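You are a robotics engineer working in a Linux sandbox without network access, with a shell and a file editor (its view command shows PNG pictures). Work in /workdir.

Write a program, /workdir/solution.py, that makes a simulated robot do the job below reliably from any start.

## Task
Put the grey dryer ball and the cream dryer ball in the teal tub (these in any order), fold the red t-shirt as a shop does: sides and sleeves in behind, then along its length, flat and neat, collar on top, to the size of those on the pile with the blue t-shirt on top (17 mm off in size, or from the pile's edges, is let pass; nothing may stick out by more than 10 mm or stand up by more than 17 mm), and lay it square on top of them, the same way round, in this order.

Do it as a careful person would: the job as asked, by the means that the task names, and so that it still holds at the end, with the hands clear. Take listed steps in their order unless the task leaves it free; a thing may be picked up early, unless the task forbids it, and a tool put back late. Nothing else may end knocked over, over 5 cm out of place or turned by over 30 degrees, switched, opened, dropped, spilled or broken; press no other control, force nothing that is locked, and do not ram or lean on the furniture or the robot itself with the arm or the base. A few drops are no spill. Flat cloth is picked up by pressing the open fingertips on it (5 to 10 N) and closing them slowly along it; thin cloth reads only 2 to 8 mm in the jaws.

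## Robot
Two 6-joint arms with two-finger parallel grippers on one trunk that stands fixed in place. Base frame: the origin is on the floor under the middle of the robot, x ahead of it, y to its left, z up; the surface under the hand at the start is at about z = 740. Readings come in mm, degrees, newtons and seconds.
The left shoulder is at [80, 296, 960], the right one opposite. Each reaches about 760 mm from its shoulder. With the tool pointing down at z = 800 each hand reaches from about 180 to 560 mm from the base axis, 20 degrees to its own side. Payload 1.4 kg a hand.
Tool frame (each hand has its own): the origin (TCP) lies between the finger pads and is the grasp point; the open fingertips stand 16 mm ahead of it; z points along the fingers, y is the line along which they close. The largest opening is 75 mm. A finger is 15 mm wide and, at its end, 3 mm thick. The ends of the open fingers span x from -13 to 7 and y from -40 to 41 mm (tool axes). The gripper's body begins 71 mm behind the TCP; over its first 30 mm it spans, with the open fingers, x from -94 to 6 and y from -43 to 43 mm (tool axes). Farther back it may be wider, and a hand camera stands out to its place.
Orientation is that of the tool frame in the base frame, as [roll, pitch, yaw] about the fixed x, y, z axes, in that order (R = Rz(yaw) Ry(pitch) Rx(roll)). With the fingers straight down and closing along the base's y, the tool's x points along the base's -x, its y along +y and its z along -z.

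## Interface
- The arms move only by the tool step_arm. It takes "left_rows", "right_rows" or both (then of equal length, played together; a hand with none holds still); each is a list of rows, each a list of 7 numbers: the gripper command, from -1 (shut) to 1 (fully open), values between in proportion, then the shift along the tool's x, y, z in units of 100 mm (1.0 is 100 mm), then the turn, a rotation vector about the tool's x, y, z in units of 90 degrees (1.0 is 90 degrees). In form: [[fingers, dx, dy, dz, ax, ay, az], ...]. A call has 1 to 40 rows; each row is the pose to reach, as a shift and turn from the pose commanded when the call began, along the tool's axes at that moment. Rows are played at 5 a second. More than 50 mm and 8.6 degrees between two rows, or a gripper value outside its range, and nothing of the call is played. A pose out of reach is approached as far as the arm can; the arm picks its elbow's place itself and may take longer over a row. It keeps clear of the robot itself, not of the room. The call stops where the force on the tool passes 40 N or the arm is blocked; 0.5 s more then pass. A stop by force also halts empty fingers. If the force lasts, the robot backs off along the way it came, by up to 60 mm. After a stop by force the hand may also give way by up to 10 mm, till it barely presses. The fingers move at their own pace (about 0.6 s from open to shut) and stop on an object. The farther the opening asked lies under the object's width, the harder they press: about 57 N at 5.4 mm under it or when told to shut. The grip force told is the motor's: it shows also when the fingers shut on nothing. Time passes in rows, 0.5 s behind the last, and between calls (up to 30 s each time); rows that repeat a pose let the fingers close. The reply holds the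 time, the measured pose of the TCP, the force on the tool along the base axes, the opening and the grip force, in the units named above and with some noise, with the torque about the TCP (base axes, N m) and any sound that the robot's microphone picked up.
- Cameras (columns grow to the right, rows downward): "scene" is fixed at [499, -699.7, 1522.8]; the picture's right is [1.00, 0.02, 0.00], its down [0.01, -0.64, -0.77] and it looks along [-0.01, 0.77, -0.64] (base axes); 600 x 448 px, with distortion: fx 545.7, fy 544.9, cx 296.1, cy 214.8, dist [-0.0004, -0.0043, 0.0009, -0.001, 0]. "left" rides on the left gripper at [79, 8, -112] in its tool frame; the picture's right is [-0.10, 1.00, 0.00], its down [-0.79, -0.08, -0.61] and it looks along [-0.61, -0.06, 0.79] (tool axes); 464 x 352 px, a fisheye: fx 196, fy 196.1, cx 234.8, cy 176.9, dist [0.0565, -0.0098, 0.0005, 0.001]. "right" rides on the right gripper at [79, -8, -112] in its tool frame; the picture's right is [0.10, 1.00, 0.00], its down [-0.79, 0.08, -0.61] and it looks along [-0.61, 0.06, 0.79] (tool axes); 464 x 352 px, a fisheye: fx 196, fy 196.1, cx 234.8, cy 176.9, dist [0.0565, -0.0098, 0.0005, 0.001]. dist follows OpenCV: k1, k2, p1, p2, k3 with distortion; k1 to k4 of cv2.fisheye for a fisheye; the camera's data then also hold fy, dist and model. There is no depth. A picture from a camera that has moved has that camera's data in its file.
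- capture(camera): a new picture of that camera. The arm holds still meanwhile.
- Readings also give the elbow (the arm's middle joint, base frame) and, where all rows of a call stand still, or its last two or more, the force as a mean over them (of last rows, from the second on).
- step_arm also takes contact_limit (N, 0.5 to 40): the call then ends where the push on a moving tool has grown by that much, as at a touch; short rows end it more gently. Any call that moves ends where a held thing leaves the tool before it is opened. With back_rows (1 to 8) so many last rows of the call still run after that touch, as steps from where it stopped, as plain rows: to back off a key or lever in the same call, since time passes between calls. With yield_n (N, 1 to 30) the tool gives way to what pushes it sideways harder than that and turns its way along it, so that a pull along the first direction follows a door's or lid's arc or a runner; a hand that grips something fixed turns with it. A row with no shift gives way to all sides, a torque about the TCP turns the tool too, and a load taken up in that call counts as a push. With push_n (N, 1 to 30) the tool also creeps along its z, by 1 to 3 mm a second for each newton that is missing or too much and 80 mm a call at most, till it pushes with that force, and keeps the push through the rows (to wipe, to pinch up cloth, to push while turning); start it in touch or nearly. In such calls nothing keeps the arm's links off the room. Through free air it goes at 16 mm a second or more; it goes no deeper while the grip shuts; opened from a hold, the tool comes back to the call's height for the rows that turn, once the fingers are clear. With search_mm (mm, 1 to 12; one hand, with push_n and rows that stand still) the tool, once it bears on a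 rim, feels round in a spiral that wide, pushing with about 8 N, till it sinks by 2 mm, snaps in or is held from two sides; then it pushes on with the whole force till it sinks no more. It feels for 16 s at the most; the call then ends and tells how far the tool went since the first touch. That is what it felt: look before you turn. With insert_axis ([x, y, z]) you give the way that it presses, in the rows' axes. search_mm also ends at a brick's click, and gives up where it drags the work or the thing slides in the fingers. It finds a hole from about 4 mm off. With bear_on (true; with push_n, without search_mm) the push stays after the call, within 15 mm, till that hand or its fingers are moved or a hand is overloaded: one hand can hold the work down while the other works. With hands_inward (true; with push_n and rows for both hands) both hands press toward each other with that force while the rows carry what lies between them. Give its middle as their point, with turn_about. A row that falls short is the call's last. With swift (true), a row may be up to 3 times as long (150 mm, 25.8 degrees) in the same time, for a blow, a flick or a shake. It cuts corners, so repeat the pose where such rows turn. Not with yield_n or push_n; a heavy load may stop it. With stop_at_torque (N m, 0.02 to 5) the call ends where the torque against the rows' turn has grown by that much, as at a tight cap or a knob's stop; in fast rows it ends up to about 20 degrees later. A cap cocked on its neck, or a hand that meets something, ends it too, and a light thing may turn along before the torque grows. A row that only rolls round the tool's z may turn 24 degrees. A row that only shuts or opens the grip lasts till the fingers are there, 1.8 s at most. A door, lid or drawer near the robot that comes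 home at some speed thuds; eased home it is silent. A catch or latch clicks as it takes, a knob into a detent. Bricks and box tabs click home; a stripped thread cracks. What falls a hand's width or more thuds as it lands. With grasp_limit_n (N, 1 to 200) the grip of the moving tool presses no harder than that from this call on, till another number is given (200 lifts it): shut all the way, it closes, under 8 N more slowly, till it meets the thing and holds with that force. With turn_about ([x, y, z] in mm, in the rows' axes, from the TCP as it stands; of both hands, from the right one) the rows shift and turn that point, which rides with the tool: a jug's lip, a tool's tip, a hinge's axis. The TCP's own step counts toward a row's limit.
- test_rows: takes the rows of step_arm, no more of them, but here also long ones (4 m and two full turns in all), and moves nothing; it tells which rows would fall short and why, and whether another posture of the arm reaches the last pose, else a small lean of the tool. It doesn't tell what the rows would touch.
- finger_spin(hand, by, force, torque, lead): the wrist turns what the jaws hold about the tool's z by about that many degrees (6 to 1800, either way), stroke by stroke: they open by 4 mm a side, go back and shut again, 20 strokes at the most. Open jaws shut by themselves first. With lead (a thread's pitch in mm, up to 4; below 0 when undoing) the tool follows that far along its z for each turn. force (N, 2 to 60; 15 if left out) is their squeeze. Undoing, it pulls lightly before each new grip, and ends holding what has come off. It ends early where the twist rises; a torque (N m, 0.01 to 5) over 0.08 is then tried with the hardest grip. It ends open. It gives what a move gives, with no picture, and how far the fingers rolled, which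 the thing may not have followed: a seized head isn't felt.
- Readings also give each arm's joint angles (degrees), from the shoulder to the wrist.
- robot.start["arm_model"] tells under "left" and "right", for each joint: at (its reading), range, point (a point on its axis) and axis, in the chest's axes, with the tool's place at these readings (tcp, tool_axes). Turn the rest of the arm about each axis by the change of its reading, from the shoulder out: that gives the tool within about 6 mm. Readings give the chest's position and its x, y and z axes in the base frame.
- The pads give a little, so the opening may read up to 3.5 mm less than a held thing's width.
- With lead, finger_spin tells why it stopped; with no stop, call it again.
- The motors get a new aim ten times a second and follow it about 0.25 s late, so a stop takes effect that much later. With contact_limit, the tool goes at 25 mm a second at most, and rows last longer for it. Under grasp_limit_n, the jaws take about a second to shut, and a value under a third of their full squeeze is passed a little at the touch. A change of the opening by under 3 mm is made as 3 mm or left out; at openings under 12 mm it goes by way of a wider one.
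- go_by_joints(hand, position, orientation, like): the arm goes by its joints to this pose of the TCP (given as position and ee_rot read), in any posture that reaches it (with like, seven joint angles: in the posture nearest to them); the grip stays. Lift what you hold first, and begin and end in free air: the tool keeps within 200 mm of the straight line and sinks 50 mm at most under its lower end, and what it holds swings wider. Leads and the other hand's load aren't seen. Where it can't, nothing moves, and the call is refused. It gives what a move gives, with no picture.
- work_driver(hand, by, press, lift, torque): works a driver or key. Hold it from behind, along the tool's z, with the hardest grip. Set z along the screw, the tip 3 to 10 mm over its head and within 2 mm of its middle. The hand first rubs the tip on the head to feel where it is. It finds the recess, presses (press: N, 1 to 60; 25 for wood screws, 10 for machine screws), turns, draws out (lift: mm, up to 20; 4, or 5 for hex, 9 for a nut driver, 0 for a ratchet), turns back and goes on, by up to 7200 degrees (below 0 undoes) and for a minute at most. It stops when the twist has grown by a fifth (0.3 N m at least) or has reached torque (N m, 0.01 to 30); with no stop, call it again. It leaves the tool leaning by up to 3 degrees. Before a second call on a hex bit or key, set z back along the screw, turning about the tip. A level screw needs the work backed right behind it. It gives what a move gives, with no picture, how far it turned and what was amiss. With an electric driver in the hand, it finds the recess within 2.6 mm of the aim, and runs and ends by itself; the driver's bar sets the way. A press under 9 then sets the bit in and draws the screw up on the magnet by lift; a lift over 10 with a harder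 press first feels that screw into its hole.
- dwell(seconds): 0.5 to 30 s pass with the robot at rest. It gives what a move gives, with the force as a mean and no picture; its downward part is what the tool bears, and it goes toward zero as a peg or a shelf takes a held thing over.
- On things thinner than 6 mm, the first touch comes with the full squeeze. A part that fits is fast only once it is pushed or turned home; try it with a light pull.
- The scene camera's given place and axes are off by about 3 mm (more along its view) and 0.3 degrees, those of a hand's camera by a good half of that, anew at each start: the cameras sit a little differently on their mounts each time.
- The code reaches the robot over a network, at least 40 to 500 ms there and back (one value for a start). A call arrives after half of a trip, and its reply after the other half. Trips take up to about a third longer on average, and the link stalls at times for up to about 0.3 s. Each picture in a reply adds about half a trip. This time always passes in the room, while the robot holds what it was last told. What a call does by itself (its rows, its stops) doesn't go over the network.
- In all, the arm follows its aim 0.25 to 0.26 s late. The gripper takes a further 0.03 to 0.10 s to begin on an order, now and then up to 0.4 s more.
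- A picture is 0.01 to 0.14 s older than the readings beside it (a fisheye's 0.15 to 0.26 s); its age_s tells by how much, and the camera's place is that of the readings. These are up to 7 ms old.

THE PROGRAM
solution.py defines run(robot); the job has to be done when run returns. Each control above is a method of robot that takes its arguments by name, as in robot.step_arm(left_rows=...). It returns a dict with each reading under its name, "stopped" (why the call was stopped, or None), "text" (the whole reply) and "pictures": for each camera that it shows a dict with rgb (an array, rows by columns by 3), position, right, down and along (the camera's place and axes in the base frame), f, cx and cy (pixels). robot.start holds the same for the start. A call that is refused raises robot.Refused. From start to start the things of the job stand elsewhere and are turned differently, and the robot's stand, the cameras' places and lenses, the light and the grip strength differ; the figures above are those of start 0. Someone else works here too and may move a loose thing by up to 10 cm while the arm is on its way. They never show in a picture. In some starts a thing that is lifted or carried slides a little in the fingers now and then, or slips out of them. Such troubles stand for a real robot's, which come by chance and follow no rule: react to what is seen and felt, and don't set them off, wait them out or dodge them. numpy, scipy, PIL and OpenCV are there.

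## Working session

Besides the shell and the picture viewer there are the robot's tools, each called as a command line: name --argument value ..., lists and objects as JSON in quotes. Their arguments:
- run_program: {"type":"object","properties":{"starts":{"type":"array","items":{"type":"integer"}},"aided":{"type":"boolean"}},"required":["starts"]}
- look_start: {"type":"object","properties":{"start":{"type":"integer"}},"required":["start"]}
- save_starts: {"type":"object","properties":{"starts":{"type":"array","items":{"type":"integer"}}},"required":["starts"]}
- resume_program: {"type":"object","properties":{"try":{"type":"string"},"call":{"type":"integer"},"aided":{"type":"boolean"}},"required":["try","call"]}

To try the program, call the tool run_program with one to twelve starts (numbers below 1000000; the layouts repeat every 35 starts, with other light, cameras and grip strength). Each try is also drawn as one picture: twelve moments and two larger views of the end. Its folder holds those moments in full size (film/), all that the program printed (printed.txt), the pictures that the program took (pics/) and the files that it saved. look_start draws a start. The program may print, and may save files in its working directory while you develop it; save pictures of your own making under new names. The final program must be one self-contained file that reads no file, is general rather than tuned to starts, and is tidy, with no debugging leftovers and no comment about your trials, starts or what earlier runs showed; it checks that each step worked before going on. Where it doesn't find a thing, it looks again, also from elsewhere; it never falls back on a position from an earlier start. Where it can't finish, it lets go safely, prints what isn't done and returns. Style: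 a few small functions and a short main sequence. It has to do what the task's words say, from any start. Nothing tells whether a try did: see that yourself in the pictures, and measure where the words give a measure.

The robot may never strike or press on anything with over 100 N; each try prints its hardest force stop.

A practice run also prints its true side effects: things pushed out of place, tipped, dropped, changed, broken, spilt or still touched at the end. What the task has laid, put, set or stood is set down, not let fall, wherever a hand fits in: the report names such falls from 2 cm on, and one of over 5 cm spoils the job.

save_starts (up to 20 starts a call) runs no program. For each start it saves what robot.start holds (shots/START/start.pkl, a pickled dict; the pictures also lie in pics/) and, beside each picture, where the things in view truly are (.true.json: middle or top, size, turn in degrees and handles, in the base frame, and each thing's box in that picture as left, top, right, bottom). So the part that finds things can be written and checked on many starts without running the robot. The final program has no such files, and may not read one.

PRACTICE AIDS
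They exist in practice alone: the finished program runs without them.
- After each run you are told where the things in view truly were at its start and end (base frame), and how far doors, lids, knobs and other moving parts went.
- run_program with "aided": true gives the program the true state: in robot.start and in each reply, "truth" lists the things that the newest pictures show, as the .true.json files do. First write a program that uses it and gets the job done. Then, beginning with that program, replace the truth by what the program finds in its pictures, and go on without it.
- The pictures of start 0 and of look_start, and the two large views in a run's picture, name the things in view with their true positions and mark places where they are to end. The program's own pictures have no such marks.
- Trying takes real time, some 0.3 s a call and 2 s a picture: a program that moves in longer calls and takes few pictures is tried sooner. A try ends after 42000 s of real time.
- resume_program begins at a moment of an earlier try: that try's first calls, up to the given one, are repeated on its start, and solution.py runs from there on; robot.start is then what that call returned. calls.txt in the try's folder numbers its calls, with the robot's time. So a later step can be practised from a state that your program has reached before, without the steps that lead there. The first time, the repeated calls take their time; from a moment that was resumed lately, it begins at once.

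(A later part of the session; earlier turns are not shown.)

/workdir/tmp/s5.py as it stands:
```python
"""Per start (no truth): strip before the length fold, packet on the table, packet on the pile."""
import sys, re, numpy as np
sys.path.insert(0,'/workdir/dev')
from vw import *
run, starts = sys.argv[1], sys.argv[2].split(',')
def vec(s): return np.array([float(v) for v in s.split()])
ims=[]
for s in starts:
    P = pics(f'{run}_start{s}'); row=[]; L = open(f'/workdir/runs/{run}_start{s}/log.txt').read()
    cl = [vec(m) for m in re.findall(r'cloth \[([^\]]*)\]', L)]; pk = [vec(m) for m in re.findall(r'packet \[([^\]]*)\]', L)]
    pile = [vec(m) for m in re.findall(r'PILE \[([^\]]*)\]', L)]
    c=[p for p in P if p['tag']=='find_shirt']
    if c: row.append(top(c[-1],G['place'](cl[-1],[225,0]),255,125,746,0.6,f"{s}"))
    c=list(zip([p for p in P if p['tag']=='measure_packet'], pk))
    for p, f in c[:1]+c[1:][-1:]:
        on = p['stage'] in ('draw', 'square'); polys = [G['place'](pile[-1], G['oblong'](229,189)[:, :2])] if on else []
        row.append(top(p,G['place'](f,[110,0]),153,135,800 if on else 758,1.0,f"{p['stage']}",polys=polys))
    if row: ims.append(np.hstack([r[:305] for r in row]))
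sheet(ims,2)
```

```bash
cd /workdir && cat dev/fake2.py
```

```text
"""Kinematic dry run with the perception replaced by the expected values."""
import sys, os, numpy as np
sys.path.insert(0, '/workdir'); sys.path.insert(0, '/workdir/dev')
import tools
from fake import Fake, Ro
CALLS = []
class F2(Fake):
    def reply(s):
        r = super().reply()
        fr = sys._getframe()
        while fr and fr.f_code.co_name != 'play': fr = fr.f_back
        if fr and fr.f_back.f_code.co_name == 'pinch':
            for h, path in fr.f_locals['paths'].items():
                arm = fr.f_locals['self'].arm[h]; tip, R = s.G['chain'](h, arm.motors(*path[-1][:2]))[:2]
                r[h + '_position'] = (tip - R @ s.G['TIP']).tolist(); r[h + '_ee_rot'] = Ro.from_matrix(R).as_euler('xyz', degrees=True).tolist()
        for h in s.p:
            if s.w[h] < 1: r[h + '_width'] = 48 if s.G['STATE']['tag'] == 'balls' else 3
        return r
    def step_arm(s, **k):
        n = len(s.trace); before = (dict(s.p), dict(s.R), dict(s.w)); r = super().step_arm(**k)
        CALLS.append((s.k, s.G['STATE']['tag'], [before[:2]] + [t[1:] for t in s.trace[n:]], min(before[2]['left'], s.w['left']), min(before[2]['right'], s.w['right'])))
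        s.tags += [s.G['STATE']['tag']] * (len(s.trace) - n); s.ws += [dict(s.w)] * (len(s.trace) - n)
        return r
def box(P, X=156, Z0=798, Z1=855):
    dx = P[..., 0] - X; dz = np.maximum(P[..., 2] - Z1, Z0 - P[..., 2]); dy = abs(P[..., 1]) - 430
    d = np.stack([dx, dy, dz], -1)
    return np.linalg.norm(np.maximum(d, 0), axis=-1) + np.minimum(d.max(-1), 0)
def check(G, f, T):
    worst = {}; where = {}
    def note(key, v):
        if int(v) < worst.get(key, 1e9): worst[key] = int(v); where[key] = (round(t, 1), {h: (p[h] + R[h] @ G['TIP']).round().tolist() for h in p})
    for (t, p, R), tag in zip(f.trace, f.tags):
        S = {}
        for h in p:
            tip = p[h] + R[h] @ G['TIP']; q = G['solve'](h, tip, R[h]); _, _, P, _ = G['chain'](h, q)
            body = p[h] + R[h] @ [-44, 0, -90]; cam = p[h] + R[h] @ [87, -9 * G['SIDE'][h], -122]
            S[h] = np.vstack([np.linspace(a, b, 12) for a, b in ((P[1], P[2]), (P[2], P[3]), (P[3], P[4]), (P[4], body), (body, tip), (body, cam))])
            B = p[h] + np.array([[x, y, z] for x in (-94, -44, 6) for y in (-50, 0, 50) for z in (-71, -100)] + [[-10, y, z] for y in (-60, 60) for z in (-30, -50)]) @ R[h].T
            S[h + 'B'] = B
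            d = min(box(cam) - 19, box(B).min())
            if d < 8: note((tag, h[0], 'plate'), d)
            floor = 740
            for name, size, top in (('teal tub', (160, 100), 785), ('folded blue t-shirt', (229, 189), 782)):
                if (abs(tip[:2] - T[name]['centre'][:2]) < np.array(size) / 2 + 25).all() and tip[2] < top + 25: note((tag, h[0], 'tip ' + name[:4]), tip[2] - top)
            for name, size, top in (('teal tub', (160, 100), 785), ('folded blue t-shirt', (229, 189), 782)):
                if name in T and (abs(cam[:2] - T[name]['centre'][:2]) < np.array(size) / 2 + 19).all(): floor = top
            if cam[2] - 19 - floor < 0: note((tag, h[0], 'camfloor'), cam[2] - 19 - floor)
        D = np.linalg.norm(S['left'][:, None] - S['right'][None], axis=2); i, j = np.unravel_index(D.argmin(), D.shape)
        names = 'upper fore wrist hand finger cam'.split()
        if D.min() < 135: note((tag, names[i // 12], names[j // 12]), D.min())
        d = np.linalg.norm(S['leftB'][:, None] - S['rightB'][None], axis=2).min()
        if d < 60: note((tag, 'bodies'), d)
    print('   ', worst)
    if 'WHERE' in os.environ:
        for key in worst:
            if os.environ['WHERE'] in key: print('      ', key, worst[key], where[key])
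def main(k):
    os.makedirs('/workdir/tmp/f', exist_ok=True); os.chdir('/workdir/tmp/f'); G = {}
    exec(open('/workdir/solution.py').read(), G)
    if 'SOFT' not in os.environ: G['STIFFNESS'] = G['STIFFNESS'] * 1e3
    T = tools.truth(k); T.setdefault('folded blue t-shirt', dict(centre=[335, -480, 771], yaw=-90))
    oc = np.array(T['red t-shirt']['own_corners'])
    f = F2(k); f.k = k; f.G = G; f.tags = []; f.ws = []
    G['keep'] = lambda *a: None; G['develop'] = lambda p: dict(rgb=np.zeros((2, 2, 3)), position=np.array([0., 0, 1000])); G['hide_gripper'] = lambda *a: None; G['sample'] = lambda p, g: np.zeros(g.shape); G['Arm'].camera = lambda s, p, fix: p
    G['find_flat_shirt'] = lambda *p: np.array([*oc[:2, :2].mean(0), 0])
    def adjust(rig, shots, frame):
        rng = np.random.default_rng(k + int(os.environ.get('SEED', 0)))
        if 'SEED' in os.environ:
            for arm in rig.arm.values():
                arm.fix[:6] = rng.normal(size=6) * [0.8, 0.5, 0.6, 2.2, 2, 2]
                home = G['solve'](arm.hand, [300, 300 * G['SIDE'][arm.hand], 940], G['attitude']())
                arm.fix[6:9] = G['chain'](arm.hand, home)[0] - arm.pose(home, arm.fix)[0] + rng.normal(size=3) * 4
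                arm.settle()
        return frame, 0
    G['adjust'] = adjust
    G['border'] = lambda *a: np.zeros((50, 4)); G['best_fit'] = G['fit'] = lambda e, poly, frame, *a, **k: (np.array(frame, float), 999)
    def oblong(p, colour, *a):
        t = T['teal tub' if colour == 'teal' else 'folded blue t-shirt']; return np.array([*t['centre'][:2], t['yaw'] + 90.])
    G['find_shape'] = oblong
    mp = G['measure_packet']; G['find_packet'] = lambda *a: (0, np.array([220, 188]))
    G['measure_packet'] = lambda rig, frame, *a: (mp(rig, frame, *a), (np.array(frame, float), np.array([218, 188])))[1]
    balls = [np.array([*T[c + ' dryer ball']['centre'][:2], 765.5]) for c in ('grey', 'cream')]; n = [0]
    def find_ball(p, centre, reach, admit, least=0):
        return balls.pop(0) if reach > 500 else np.array(centre, float)
    G['find_ball'] = find_ball
    def inside(p, tub):
        n[0] += 1; return [G['place'](tub, [38, 0])] * (n[0] - 1)
    G['balls_in_tub'] = inside
    if os.path.exists('/workdir/dev/fake_patch.py'): exec(open('/workdir/dev/fake_patch.py').read(), dict(G=G, T=T, np=np))
    G['run'](f); print(k, 'time', round(f.t)); check(G, f, T)
    tag = ''; seen = {}
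    for l in open('log.txt'):
        if l.startswith('=='): tag = l[3:].split('[')[0]
        if 'OUT' in l or 'TROUBLE' in l or l.startswith(('  swing', '  slant', '  back', '  tilt')):
            seen[tag, l[:22]] = seen.get((tag, l[:22]), 0) + 1
            if seen[tag, l[:22]] <= 1: print('   ', tag, l.strip())
for k in sys.argv[1:]: main(int(k))
import pickle; pickle.dump(CALLS, open('/workdir/tmp/calls.pkl', 'wb'))
```

```bash
cd /workdir && python tmp/s5.py 015 177,179,180,183,184,187,188,190,191,196,201
```

```text
/workdir/v/a.png (1842, 1384, 3)
```

View /workdir/v/a.png

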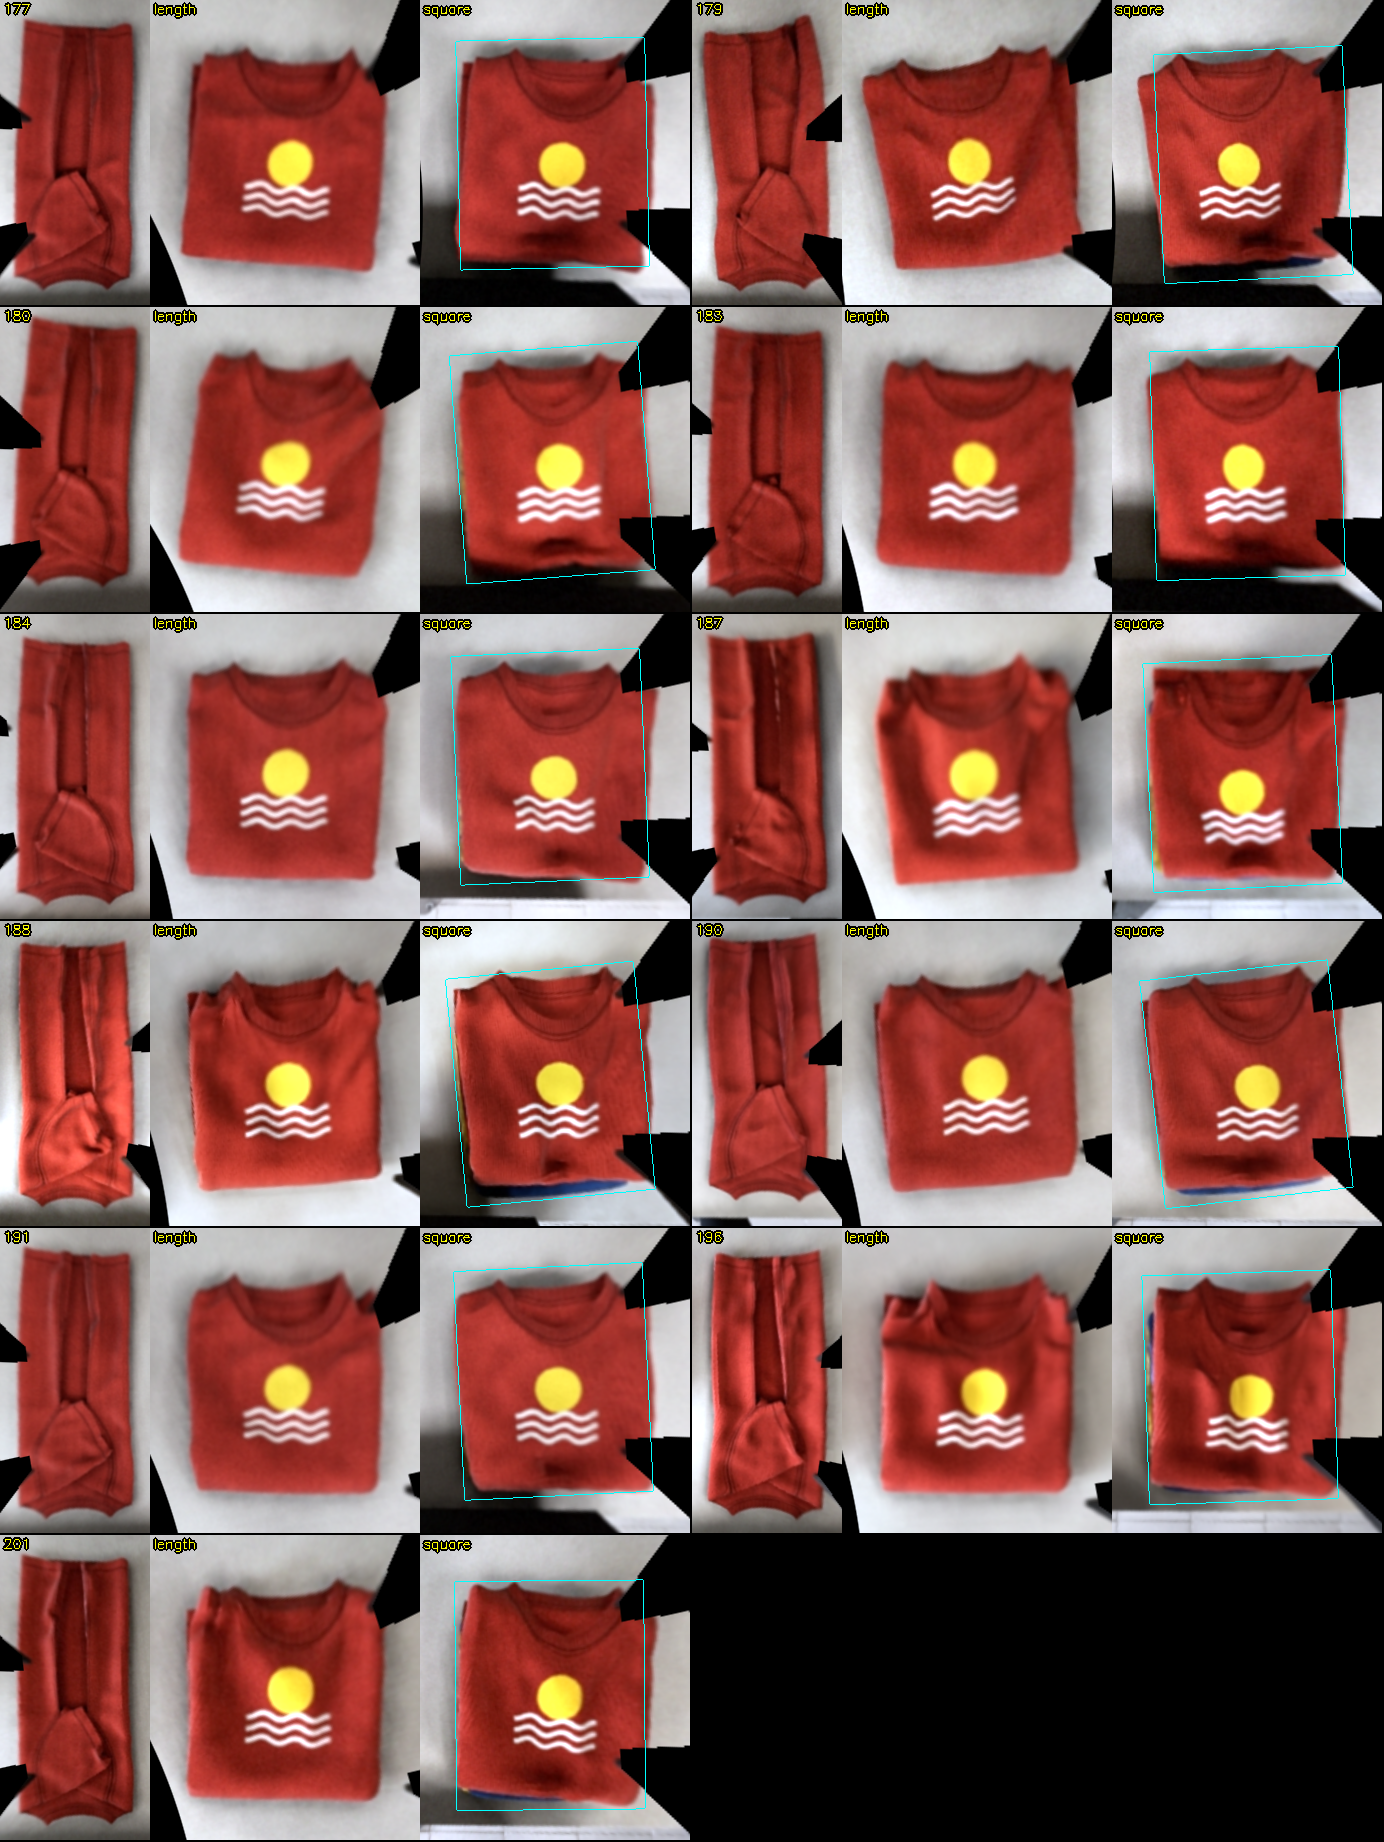

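```bash
cd /workdir && for v in 013 014; do echo "=== $v"; grep -v LAYOUTS src_$v/1_var.py | head -12; sed -n '/^def roll_over/,/^def fold_length/p;/^def fold_length/,/^# ----/p' src_$v/f_fold.py; done; ls src_012 src_013
```

```text
=== 013
=== 014
def fold_length(rig, strip, hem, tub, pile):
    """Take the strip's shoulders, which point at the robot, and roll them over onto its hem."""
    facing, way, grips, paths, n = strip[2] - 180, heading(hem[2] - 180), {}, {}, V["n"]
    for hand, side in SIDE.items():
        corner, leans = [433, -side * V["corner_w"]], [attitude(facing - side * V["near_yaw"], lean) for lean in (38, 35, 32)]
        R = next((R for R in leans if camera_clear(place(strip, corner), R, tub, pile)), leans[-1])
        grips[hand] = corner, facing + side * (270 - V["near_yaw"]), R
    held = pinch(rig, outline(1, -1), strip, grips, V["bite"], TABLE + 5, hover=70)
    for hand, side in SIDE.items():
        arm, (u, w) = rig.arm[hand], held[hand]
        start, end = point(arm.tip(), TABLE), place(hem, [2 * V["line"] - u, w - side * V["spread"]])
        first = place(strip, [u, w - side * V["spread"]])
        R1, length = landing_attitude(arm, end + way * V["sweep"] + 40 * UP, hem[2] - 180, tub, pile), np.linalg.norm(end - start)
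        paths[hand] = []
        for t in np.arange(1, n + 1) / n:
            p = start + (first - start) * min(1, 4 * t) + (end - first) * t
            height = min(9 + V["rise"] * length * t, V["cap"], V["land"] + V["fall"] * length * (1 - t))
            paths[hand].append((p + height * UP, between((0, grips[hand][2]), (0, R1), np.clip((t - 0.12) / 0.7, 0, 1))[1], 0))
    rig.play(paths)
    for hand in SIDE:
        p, R, _ = rig.at(hand)
        g, d = V["open"], way * V["sweep"]
        paths[hand] = [(p + d * 0.4, R, g / 2), (p + d * 0.8, R, g), (p + d + 6 * UP, R, g), (p + d + 25 * UP, R, g), (p + 60 * UP, R, g)]
    rig.play(paths)
    return shifted(hem, V["line"] - 12, 0, -180)


def release_fold(state):
    p, R, _ = state
    return [(p + 3 * UP, R, 28), (p + 6 * UP, R, 28), (p - R[:, 2] * 20 + 8 * UP, R, 28), (p - R[:, 2] * 45 + 25 * UP, R, 28)]


def bring_behind(rig, packet, pile):
    """Slide the folded shirt to just behind the pile."""
    start, goal = shifted(packet, V["stage_u"]), shifted(pile, PILE[0] / 2 + 32 + V["stage_u"])
    start[2] = goal[2] + (start[2] - goal[2] + 180) % 360 - 180
    beside = min(local(goal, start)[1], 225)
    slide(rig, [start] + [shifted(goal, 0, beside)] * bool(beside > 60) + [goal], {"right": ([0, 0], 0, 0)}, V["stage_force"])
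    return shifted(goal, -V["stage_u"])


def draw_onto(rig, packet, size, pile):
    """Take the middle of the fold and draw the shirt over the pile's far edge onto it."""
    hand, opening = "right", V["draw_opening"]
    R = rig.arm[hand].reaching(place(packet, [opening - 7, 0], TABLE + 45), packet[2] - 90, packet[2], least=6)
    held = pinch(rig, oblong(*size) + [size[0] / 2, 0], packet, {hand: ([0, 0], packet[2] + 180, R)}, opening, TABLE + 14, 5.5, reach=130)
    w, lift = held[hand][1], V["lift"]
    u0, u1 = local(pile, rig.arm[hand].tip())[0], max(-PILE[0] / 2 + V["draw_u"], 197 - pile[0])
    lean = np.clip(0.7 * (place(pile, [u1, 0])[0] - 240), -32, V["draw_lean"])
    path = [rig.at(hand)]
    for u, z, tilt in ((u0 - 10, TABLE + 70, 12), (u0 - 40, TABLE + lift, 6), (u1 + 90, TABLE + lift, lean / 3),
                       (u1 + 0.4 * (lift - 60), TABLE + lift - 10, lean), (u1, PILE_TOP + V["draw_land"], lean)):
        path += glide(path[-1], place(pile, [u, w], z), attitude(pile[2] - 90, tilt, pile[2]), step=28)
    back = heading(pile[2] + 180)
    rig.play({hand: [(p, R, 0, back * np.clip((u0 - local(pile, p)[0]) / 200, 0, 1)) for p, R, _ in path[1:]]})
    rig.play({hand: release_fold(rig.at(hand))})
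    return shifted(pile, -PILE[0] / 2)
src_012:
0_dev.py
a_geo.py
b_see.py
c_arm.py
d_cal.py
e_ball.py
f_fold.py
x1.py
x2.py

src_013:
0_dev.py
a_geo.py
b_see.py
c_arm.py
d_cal.py
e_ball.py
f_fold.py
x1.py
x2.pygrep: src_013/1_var.py: No such file or directory
grep: src_014/1_var.py: No such file or directory
```

```bash
cd /workdir && sed -n '/== length/,$p' runs/015_start184/log.txt | cut -c1-210
```

```text
== length [307.9|2153]
[314.2|2167] travel/play r at [ 271.1 -449.3  958.9] err [ 1.1  0.7 -1.1] rot [-0.3 -0.1  0.1] F [ 4.1 -1.5  1.1] w 74.9
[320.1|2182] travel/play l at [264.5  91.5 812.1] err [0.3 2.6 1.1] rot [ 0.5 -0.1  0.5] F [ 2.4 -0.7  1.8] w 32.0
[325.9|2198] travel/play r at [265.  -76.  810.3] err [ 1.1 -1.6 -0.7] rot [-0.2 -0.1 -0.2] F [-1.5 -1.9  1.8] w 32.4
  pic 46 left pinch length
  local left [ -3.9 -10.9   0. ] 152 tilt [0. 0. 0.] True
  pic 47 right pinch length
  local right [-1.5 -2.8  0. ] 164 tilt [0. 0. 0.] True
[327.7|2243] pinch/play l at [262.1  77.3 749. ] err [ 1.8 -0.6  8. ] rot [-0.7 -0.1  0.4] F [-2.9  3.5 14.3] w 31.7
[327.7|2243] pinch/play r at [264.7 -75.6 747.9] err [2.3 1.5 6.9] rot [ 0.1 -0.3 -0. ] F [-3.  -2.5 16.1] w 32.0
[329.3|2297] pinch/play l at [285.9  62.6 749.3] err [ 9.4 -7.7  8.3] rot [-2.  -1.3  0. ] F [-4.4  2.3 10.1] w 2.5
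[329.3|2297] pinch/play r at [289.5 -60.6 748.2] err [10.4  8.1  7.2] rot [ 1.6 -2.2  0.1] F [-4.2 -3.4  9.5] w 2.5
  held {'left': array([405.9, -74.1]), 'right': array([405.4,  73.1])}
  hem [666.1   4.2 178.4] strip [686.1   6.5 179.9] back 60.856955346036614
  slant left 24 36.0
  slant right 24 36.0
[334.7|2468] carry/play l at [586.9  89.5 770.5] err [-2.5 -1.8  0.5] rot [ 0.   0.5 -0.3] F [-8.8  2.2  1.6] w 2.2
[334.7|2468] carry/play r at [583.1 -76.5 772.9] err [-1.3  1.2  2.9] rot [-0.2 -0.1  0.3] F [-8.2 -3.1  1.3] w 2.5
[336.2|2547] roll_over/play l at [589.3  93.5 828.4] err [-0.2  2.1 -1.6] rot [ 0.1 -0.  -0. ] F [ 5.7 -1.  -1.6] w 45.7
[336.2|2547] roll_over/play r at [586.7 -77.7 831.4] err [2.4 0.  1.4] rot [ 0.1 -0.3  0. ] F [ 7.5  2.7 -0.6] w 46.1
[339.6|2556] travel/play l at [269.7 449.6 960.4] err [-0.3 -0.4  0.4] rot [-0.1  0.   0.1] F [1.7 0.6 0.1] w 45.7
[344.2|2568] travel/play r at [459.6 -14.  931.7] err [ 0.1 -0.2 -2.1] rot [-0.2  0.1 -0.2] F [4.1 1.8 0.3] w 74.9
  pic 48 right measure_packet length
  packet [401.7   6.8  -1.4] [205.3 192.3] tips [  -1.3  217.7 -100.9   98.9]
TRUTH length {}
== behind [344.2|2569]
[347.1|2575] travel/play r at [ 339.6 -335.6  900.5] err [1.4 0.7 0.5] rot [-0.4 -0.3 -0. ] F [ 3.7 -0.3  0.8] w 74.9
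  pic 49 right locate behind
  shape blue [ 338.4 -336.9    2.5] 654
[352.3|2588] travel/play r at [507.6   5.2 816. ] err [-4.  1.  1.] rot [0.1 0.5 0. ] F [-10.5  -7.6   0.4] w 74.9
[357.8|3100] slide/play r at [ 594.6 -325.3  813. ] err [-0.   0.6 -2. ] rot [0.4 0.3 0.1] F [10.9  0.6 -0.2] w 74.9
[361.8|3120] travel/play r at [ 535.2 -324.   931.7] err [2.4 2.  0.2] rot [ 0.2 -0.6  0.3] F [5.3 0.2 0.7] w 74.9
  pic 50 right measure_packet behind
  packet [ 492.4 -330.5    1.7] [204.2 191.5] tips [  -2.1  218.3 -100.4   99.7]
TRUTH behind {}
  OFF [ 7.6 -1.7 -0.8]
  PILE [ 338.4 -336.9    2.5] goal [ 233.3 -341.4    2.5]
== draw [361.8|3122]
[363.3|3129] travel/play r at [ 505.  -328.3  786.9] err [0.7 1.8 0.9] rot [-0.5 -0.3  0.1] F [-1.8  1.9  2.3] w 35.6
  pic 51 right pinch draw
  local right [-0.   0.5  0. ] 244 tilt [0. 0. 0.] True
[365.0|3223] pinch/play r at [ 503.1 -329.3  741.4] err [-1.2  0.4  0.4] rot [-0.5  0.1  0.2] F [-3.6  0.7  6.5] w 35.6
[367.1|3423] pinch/play r at [ 527.4 -329.2  743. ] err [ 6.2 -0.4  2. ] rot [-0.2 -1.1  0.1] F [-4.2  0.7  6. ] w 3.6
  held {'right': array([28.8,  0.4])}
[370.6|3678] carry/play r at [ 252.9 -337.   803.7] err [-3.3  3.  -0.3] rot [0.2 0.6 0.2] F [0.2 1.8 1.9] w 3.6
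[372.0|3738] draw_onto/play r at [ 256.3 -338.9  874.5] err [0.1 1.1 0.5] rot [-0.1  0.   0.3] F [ 0.8  0.6 -1.8] w 27.4
[373.8|3754] travel/play r at [ 343.2 -336.4  928.8] err [-0.1  0.3 -1.2] rot [0.1 0.1 0.1] F [-6.   0.9 -2.6] w 74.9
  pic 52 right measure_packet draw
  packet [ 225.3 -340.5   -0.7] [206.6 192.3] tips [  -4.7  214.8 -102.1  101. ]
TRUTH draw {}
  OFF [-8.1 -4.8 -3.1]
== square [373.8|3756]
[377.5|3766] travel/play r at [ 334.8 -341.1  859.4] err [-0.5  0.6 -0.6] rot [-0.   0.4 -0.3] F [-0.4 -0.3  1. ] w 74.9
[380.3|3870] slide/play r at [ 342.3 -337.6  858.4] err [-1.  -1.  -1.6] rot [-0.5  0.2  0.1] F [ 1.1 -0.4 -2.7] w 74.9
[383.9|3877] travel/play r at [ 342.4 -335.7  929.2] err [-0.9  1.  -0.8] rot [-0.1  0.2  0.2] F [-3.4  0.9 -3.1] w 74.9
  pic 53 right measure_packet square
  packet [ 226.7 -340.8   -1.1] [206.1 192.2] tips [  -4.3  214.3 -101.8  101.3]
TRUTH square {}
  OFF [-6.9 -5.9 -3.5]
[387.6|3887] travel/play r at [ 336.2 -343.   860.2] err [-0.5 -0.1  0.2] rot [-0.1 -0.  -0.1] F [0.3 0.  1.6] w 74.9
[390.4|3995] slide/play r at [ 340.8 -339.4  860. ] err [-2.5 -2.7  0. ] rot [-0.7  0.4 -0. ] F [ 0.9  0.1 -2.6] w 74.9
[393.9|4002] travel/play r at [ 342.6 -335.6  929.7] err [-0.6  1.1 -0.3] rot [-0.1 -0.  -0. ] F [-3.8  1.8 -3.1] w 74.9
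  pic 54 right measure_packet square
  packet [ 227.6 -340.9   -0.7] [205.6 191. ] tips [  -4.6  214.1 -100.7  100.1]
TRUTH square {}
  OFF [-5.9 -5.2 -3.1]
TROUBLE the folded shirt does not match the pile's edges
[397.6|4010] travel/play r at [ 270.2 -449.7  962.4] err [0.2 0.3 2.4] rot [-0.4 -0.5  0. ] F [-2.1  1.6 -0.8] w 74.9
  pic 55 scene report square
TRUTH square {}
```

```bash
cd /workdir && for d in runs/015_*; do echo "$d $(grep -m1 '^V ' $d/log.txt | cut -d'}' -f1)"; grep -E '^  hem' $d/log.txt; sed -n '/== length/,$p' $d/log.txt | grep -E "held|packet \[|local" | head -4; done; sed -n '/^def fold_length/,$p' src_014/0_dev.py; grep -n "BASE\|VARIANTS" -A6 src_014/0_dev.py | cut -c1-400 | head -30
```

```text
runs/015_start177 V 2 {'slant': 60, 'press': 2.5
  hem [668.5   8.4 178.3] strip [682.4  10.7 178.9] back 53.35238559149798
  local left [-0.3 -7.5  0. ] 154 tilt [0. 0. 0.] True
  local right [-1.5 -1.   0. ] 162 tilt [0. 0. 0.] True
  held {'left': array([409.4, -75.6]), 'right': array([406.3,  71.7])}
  packet [419.   23.9  -4. ] [203.7 193.9] tips [ -1.7 216.  -98.3  99. ]
runs/015_start178 V 3 {'slant': 24, 'press': 6
runs/015_start179 V 4 {'cap': 90, 'press': 4, 'press_yaw': -90
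  hem [667.   -6.1 184.3] strip [690.4 -13.8 183.1] back 60.41156373197299
  local left [-7.   0.8  0. ] 168 tilt [0. 0. 0.] True
  local right [-4.9 13.5  0. ] 148 tilt [0. 0. 0.] True
  held {'left': array([403.2, -75.2]), 'right': array([408.4,  77. ])}
  packet [424.6 -43.1   8. ] [203.1 197. ] tips [  -2.8  212.8 -107.1  105.3]
runs/015_start180 V 5 {'cap': 130, 'press': 2.5, 'press_yaw': -90
  hem [663.2  22.1 175.4] strip [664.6  23.5 176.3] back 50.056648211340416
  local left [ 11.6 -16.7   0. ] 134 tilt [0. 0. 0.] True
  local right [13.7 -7.1  0. ] 154 tilt [0. 0. 0.] True
  held {'left': array([406. , -73.9]), 'right': array([406. ,  72.1])}
  packet [399.6  51.5  -6.6] [206.1 187.6] tips [ -1.8 217.7 -95.6  96.5]
runs/015_start183 V 8 {'slant': 60, 'spread': 11, 'press': 6, 'press_yaw': -90
  hem [663.6   2.2 178.8] strip [677.1   2.9 179.3] back 47.80836046779348
  local left [ -7.1 -11.5   0. ] 154 tilt [0. 0. 0.] True
  local right [-0.8  0.6  0. ] 156 tilt [0. 0. 0.] True
  held {'left': array([405.9, -69.5]), 'right': array([407.2,  72.4])}
  packet [409.9   4.8  -2. ] [201.9 191.7] tips [ -2.2 209.9 -97.8  97.8]
runs/015_start184 V 9 {'slant': 24, 'spread': 11, 'press': 4
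  hem [666.1   4.2 178.4] strip [686.1   6.5 179.9] back 60.856955346036614
  local left [ -3.9 -10.9   0. ] 152 tilt [0. 0. 0.] True
  local right [-1.5 -2.8  0. ] 164 tilt [0. 0. 0.] True
  held {'left': array([405.9, -74.1]), 'right': array([405.4,  73.1])}
  packet [401.7   6.8  -1.4] [205.3 192.3] tips [  -1.3  217.7 -100.9   98.9]
runs/015_start187 V 12 {'back_x': 240, 'press': 2.5, 'twist': 3
  hem [698.1  16.6 182.5] strip [709.5  15.9 181.8] back 66.4998926176795
  local left [-3.6 -8.9  0. ] 156 tilt [0. 0. 0.] True
  local right [-2.7  2.4  0. ] 160 tilt [0. 0. 0.] True
  held {'left': array([405.7, -73.3]), 'right': array([406.4,  72.6])}
  packet [433.4   1.4   4.6] [205.4 187.5] tips [ -0.9 218.1 -99.9  97.9]
runs/015_start188 V 13 {'slant': 24, 'cap': 90, 'press': 6, 'twist': 3
  hem [673.2  -1.7 181.1] strip [685.3  -1.6 181.3] back 66.1925708726273
  local left [5.1 3.3 0. ] 162 tilt [0. 0. 0.] True
  local right [ 1. 14.  0.] 142 tilt [0. 0. 0.] True
  held {'left': array([406.3, -71.8]), 'right': array([405.4,  72.6])}
  packet [410.9 -10.7   2.9] [202.  187.4] tips [ -1.4 213.3 -98.5  95.7]
runs/015_start190 V 15 {'bite': 28, 'sweep': 4, 'press': 4, 'twist': 3
  hem [695.7  -3.4 180.9] strip [698.4  -2.8 182.4] back 84.13518446854368
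  local left [19.1  8.7  0. ] 150 tilt [0. 0. 0.] True
  local right [13.1 14.1  0. ] 132 tilt [0. 0. 0.] True
  held {'right': array([409.2,  75.5])}
  local left [20.9  1.6  0. ] 140 tilt [-1.2 -2.7  0. ] True
runs/015_start191 V 16 {'slant': 60, 'bite': 28, 'press': 4, 'press_u': 80
  hem [675.8  12.3 178.1] strip [689.   16.3 180.2] back 54.16027314641963
  local left [ -7.  -12.8   0. ] 156 tilt [0. 0. 0.] True
  local right [-4.3  2.1  0. ] 162 tilt [0. 0. 0.] True
  held {'left': array([409.3, -73.2]), 'right': array([407.8,  72.1])}
  packet [418.6  15.7  -0.4] [205.2 190.2] tips [ -1.6 217.3 -97.1  98.2]
runs/015_start196 V 21 {'land': 22, 'press': 4, 'press_u': 135
  hem [674.9  -4.9 179.1] strip [692.9  -6.4 179.7] back 65.61818542107835
  local left [1.6 3.3 0. ] 164 tilt [0. 0. 0.] True
  local right [-3.3 13.1  0. ] 152 tilt [0. 0. 0.] True
  held {'left': array([407.4, -72.2]), 'right': array([405.3,  73.2])}
  packet [413.4  -7.    0.2] [202.3 188.8] tips [ -0.7 216.7 -96.6  96.5]
runs/015_start201 V 26 {'slant': 24, 'land': 40, 'press': 8
  hem [676.4  14.9 179.5] strip [689.6  17.4 180.6] back 61.771965728860664
  local left [-3.9 -7.7  0. ] 156 tilt [0. 0. 0.] True
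  local right [-4.4 -0.6  0. ] 164 tilt [0. 0. 0.] True
  held {'left': array([407. , -75.7]), 'right': array([403.2,  72.6])}
  packet [410.1  17.4  -0.5] [206.3 193.5] tips [ -1.  217.8 -99.5  99.5]
```

```bash
cd /workdir && for s in 139 146 160; do echo $s; grep -E "^TRUTH|^==|cloth \[" runs/014_start$s/log.txt | cut -c1-330; done
```

```text
139
146
== calibrate [0.0|1]
== pile [59.6|169]
== balls [71.4|200]
== flat [159.6|554]
  cloth [223.4  27.    0.2] 1046
TRUTH flat {'centre': [456.0, 30.0, 742.0], 'corners': [[224.0, -137.0, 742.0], [571.0, -223.0, 743.0], [571.0, 282.0, 743.0], [225.0, 196.0, 742.0]], 'top_z': 747.0, 'own_corners': [[224.0, -137.0, 742.0], [225.0, 196.0, 742.0], [571.0, 282.0, 743.0], [571.0, -223.0, 743.0]], 'lies_open': 1.0, 'neck': [659.0, 30.0, 742.0]}
  cloth [234.3  55.9  -1.4] 1040
TRUTH flat {'centre': [468.0, 54.0, 742.0], 'corners': [[233.0, -108.0, 742.0], [576.0, -201.0, 742.0], [586.0, 303.0, 741.0], [239.0, 223.0, 742.0]], 'top_z': 747.0, 'own_corners': [[233.0, -108.0, 742.0], [239.0, 223.0, 742.0], [586.0, 303.0, 741.0], [576.0, -201.0, 742.0]], 'lies_open': 1.0, 'neck': [669.0, 50.0, 742.0]}
== side 1 [185.9|669]
  cloth [230.2  64.2  -1.4] 1072
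TRUTH side 1 {'centre': [465.0, 85.0, 744.0], 'corners': [[232.0, -29.0, 752.0], [658.0, -39.0, 744.0], [587.0, 299.0, 742.0], [238.0, 223.0, 742.0]], 'top_z': 760.0, 'own_corners': [[241.0, 32.0, 750.0], [238.0, 223.0, 742.0], [587.0, 299.0, 742.0], [573.0, 118.0, 757.0]], 'lies_open': 0.78, 'neck': [665.0, 43.0, 742.0]}
== slide [217.2|953]
  cloth [239.4 -56.8   1.3] 1220
TRUTH slide {'centre': [471.0, -22.0, 744.0], 'corners': [[243.0, -147.0, 752.0], [669.0, -135.0, 745.0], [582.0, 198.0, 742.0], [239.0, 106.0, 742.0]], 'top_z': 760.0, 'own_corners': [[249.0, -84.0, 752.0], [239.0, 106.0, 742.0], [582.0, 198.0, 742.0], [577.0, 16.0, 757.0]], 'lies_open': 0.78, 'neck': [672.0, -53.0, 742.0]}
== side 2 [236.2|1135]
  cloth [234.7 -66.    1.3] 1094
TRUTH side 2 {'centre': [470.0, -55.0, 747.0], 'corners': [[243.0, -149.0, 752.0], [669.0, -132.0, 745.0], [667.0, 31.0, 744.0], [239.0, 26.0, 753.0]], 'top_z': 763.0, 'own_corners': [[248.0, -86.0, 752.0], [245.0, -33.0, 751.0], [581.0, -118.0, 762.0], [573.0, 16.0, 754.0]], 'lies_open': 0.52, 'neck': [671.0, -51.0, 742.0]}
== centre [267.9|1634]
  cloth [237.9  21.3  -2.1] 1226
TRUTH centre {'centre': [473.0, 18.0, 747.0], 'corners': [[667.0, -73.0, 745.0], [672.0, 91.0, 744.0], [247.0, 113.0, 753.0], [241.0, -63.0, 752.0]], 'top_z': 762.0, 'own_corners': [[250.0, 0.0, 752.0], [250.0, 52.0, 753.0], [577.0, -51.0, 762.0], [580.0, 83.0, 750.0]], 'lies_open': 0.51, 'neck': [673.0, 9.0, 742.0]}
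== turn [287.0|1795]
  cloth [667.3   1.4 178.8] 896
TRUTH turn {'centre': [437.0, 0.0, 747.0], 'corners': [[250.0, -84.0, 750.0], [655.0, -94.0, 752.0], [661.0, 84.0, 750.0], [245.0, 86.0, 745.0]], 'top_z': 762.0, 'own_corners': [[653.0, 21.0, 751.0], [653.0, -33.0, 753.0], [335.0, 64.0, 762.0], [336.0, -66.0, 750.0]], 'lies_open': 0.5, 'neck': [242.0, 5.0, 742.0]}
== length [347.4|2642]
TRUTH length {'centre': [573.0, 0.0, 753.0], 'corners': [[666.0, -101.0, 751.0], [682.0, 81.0, 748.0], [485.0, 93.0, 748.0], [476.0, -83.0, 743.0]], 'top_z': 780.0, 'own_corners': [[671.0, 17.0, 750.0], [668.0, -41.0, 749.0], [575.0, 40.0, 749.0], [603.0, -52.0, 758.0]], 'lies_open': 0.26, 'neck': [681.0, -3.0, 746.0]}
== behind [388.7|3160]
TRUTH behind {'centre': [584.0, -317.0, 753.0], 'corners': [[503.0, -415.0, 741.0], [693.0, -400.0, 750.0], [677.0, -217.0, 748.0], [482.0, -239.0, 748.0]], 'top_z': 779.0, 'own_corners': [[677.0, -282.0, 750.0], [684.0, -341.0, 749.0], [579.0, -277.0, 748.0], [622.0, -365.0, 754.0]], 'lies_open': 0.26, 'neck': [691.0, -300.0, 7
== draw [406.8|3394]
TRUTH draw {'centre': [317.0, -345.0, 794.0], 'corners': [[230.0, -433.0, 804.0], [427.0, -431.0, 788.0], [417.0, -247.0, 791.0], [217.0, -274.0, 787.0]], 'top_z': 819.0, 'own_corners': [[415.0, -313.0, 791.0], [420.0, -370.0, 791.0], [316.0, -304.0, 790.0], [354.0, -396.0, 795.0]], 'lies_open': 0.26, 'neck': [423.0, -334.0, 788
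== end [420.8|3899]
TRUTH end {'centre': [317.0, -345.0, 794.0], 'corners': [[230.0, -433.0, 804.0], [427.0, -431.0, 788.0], [417.0, -247.0, 791.0], [217.0, -274.0, 787.0]], 'top_z': 819.0, 'own_corners': [[415.0, -313.0, 791.0], [420.0, -370.0, 791.0], [316.0, -304.0, 790.0], [354.0, -396.0, 795.0]], 'lies_open': 0.26, 'neck': [423.0, -334.0, 788.
160
== calibrate [0.0|1]
== pile [49.1|148]
== balls [60.5|169]
== flat [136.9|517]
  cloth [173.2 -15.3   0. ] 994
TRUTH flat {'centre': [406.0, -20.0, 742.0], 'corners': [[174.0, -187.0, 742.0], [521.0, -273.0, 743.0], [521.0, 232.0, 743.0], [175.0, 146.0, 742.0]], 'top_z': 747.0, 'own_corners': [[174.0, -187.0, 742.0], [175.0, 146.0, 742.0], [521.0, 232.0, 743.0], [521.0, -273.0, 743.0]], 'lies_open': 1.0, 'neck': [609.0, -20.0, 742.0]}
  cloth [233.6 -61.4   1.9] 1040
TRUTH flat {'centre': [465.0, -57.0, 742.0], 'corners': [[239.0, -229.0, 742.0], [583.0, -304.0, 741.0], [570.0, 198.0, 742.0], [229.0, 99.0, 742.0]], 'top_z': 748.0, 'own_corners': [[239.0, -229.0, 742.0], [229.0, 99.0, 742.0], [570.0, 198.0, 742.0], [583.0, -304.0, 741.0]], 'lies_open': 1.0, 'neck': [668.0, -51.0, 742.0]}
== side 1 [164.1|614]
  cloth [226.5 -66.9   1.9] 1058
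TRUTH side 1 {'centre': [464.0, -90.0, 744.0], 'corners': [[239.0, -229.0, 742.0], [586.0, -303.0, 741.0], [659.0, 32.0, 749.0], [230.0, 19.0, 753.0]], 'top_z': 764.0, 'own_corners': [[239.0, -229.0, 742.0], [240.0, -41.0, 755.0], [566.0, -123.0, 758.0], [586.0, -303.0, 741.0]], 'lies_open': 0.78, 'neck': [666.0, -48.0, 742.0]}
== slide [191.9|876]
  cloth [238.4  60.   -1.6] 1224
TRUTH slide {'centre': [471.0, 20.0, 744.0], 'corners': [[579.0, -202.0, 742.0], [670.0, 129.0, 748.0], [245.0, 145.0, 753.0], [238.0, -104.0, 742.0]], 'top_z': 763.0, 'own_corners': [[238.0, -104.0, 742.0], [252.0, 82.0, 755.0], [568.0, -19.0, 758.0], [579.0, -202.0, 742.0]], 'lies_open': 0.77, 'neck': [672.0, 49.0, 742.0]}
== side 2 [210.4|984]
  cloth [237.9  71.6  -2.4] 1062
TRUTH side 2 {'centre': [471.0, 53.0, 747.0], 'corners': [[665.0, -39.0, 746.0], [672.0, 122.0, 749.0], [246.0, 147.0, 753.0], [239.0, -21.0, 754.0]], 'top_z': 767.0, 'own_corners': [[243.0, 37.0, 750.0], [251.0, 85.0, 755.0], [567.0, -23.0, 754.0], [576.0, 111.0, 767.0]], 'lies_open': 0.5, 'neck': [672.0, 41.0, 742.0]}
== centre [238.1|1440]
  cloth [236.   18.8   2.5] 1136
TRUTH centre {'centre': [468.0, 22.0, 747.0], 'corners': [[243.0, -72.0, 753.0], [670.0, -51.0, 746.0], [662.0, 110.0, 749.0], [240.0, 98.0, 752.0]], 'top_z': 767.0, 'own_corners': [[243.0, -13.0, 752.0], [248.0, 36.0, 755.0], [572.0, -46.0, 749.0], [565.0, 87.0, 767.0]], 'lies_open': 0.5, 'neck': [670.0, 30.0, 742.0]}
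== turn [255.4|1594]
  cloth [676.   19.1 180.7] 988
TRUTH turn {'centre': [440.0, 11.0, 746.0], 'corners': [[250.0, -75.0, 749.0], [661.0, -74.0, 752.0], [665.0, 99.0, 753.0], [242.0, 86.0, 746.0]], 'top_z': 762.0, 'own_corners': [[661.0, 34.0, 757.0], [656.0, -11.0, 755.0], [338.0, 81.0, 749.0], [343.0, -62.0, 762.0]], 'lies_open': 0.49, 'neck': [242.0, 5.0, 742.0]}
== length [319.7|2443]
TRUTH length {'centre': [576.0, 18.0, 754.0], 'corners': [[476.0, -66.0, 759.0], [670.0, -77.0, 751.0], [674.0, 102.0, 752.0], [483.0, 100.0, 764.0]], 'top_z': 776.0, 'own_corners': [[671.0, 35.0, 755.0], [665.0, -13.0, 749.0], [607.0, 86.0, 762.0], [550.0, -6.0, 745.0]], 'lies_open': 0.26, 'neck': [684.0, 22.0, 744.0]}
== behind [356.6|2876]
TRUTH behind {'centre': [533.0, -377.0, 753.0], 'corners': [[435.0, -463.0, 759.0], [631.0, -468.0, 751.0], [628.0, -289.0, 751.0], [438.0, -298.0, 764.0]], 'top_z': 775.0, 'own_corners': [[627.0, -357.0, 755.0], [623.0, -404.0, 749.0], [562.0, -309.0, 762.0], [508.0, -401.0, 745.0]], 'lies_open': 0.26, 'neck': [642.0, -369.0, 7
== draw [374.0|3171]
TRUTH draw {'centre': [272.0, -390.0, 794.0], 'corners': [[175.0, -469.0, 799.0], [375.0, -480.0, 784.0], [376.0, -310.0, 797.0], [176.0, -313.0, 808.0]], 'top_z': 815.0, 'own_corners': [[368.0, -370.0, 795.0], [368.0, -417.0, 791.0], [303.0, -322.0, 803.0], [250.0, -414.0, 788.0]], 'lies_open': 0.26, 'neck': [383.0, -387.0, 786
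== end [386.7|3556]
TRUTH end {'centre': [272.0, -390.0, 794.0], 'corners': [[175.0, -469.0, 799.0], [375.0, -480.0, 784.0], [376.0, -310.0, 797.0], [176.0, -313.0, 808.0]], 'top_z': 815.0, 'own_corners': [[368.0, -370.0, 795.0], [368.0, -417.0, 791.0], [303.0, -322.0, 803.0], [250.0, -414.0, 788.0]], 'lies_open': 0.26, 'neck': [383.0, -387.0, 786.grep: runs/014_start139/log.txt: No such file or directory
```

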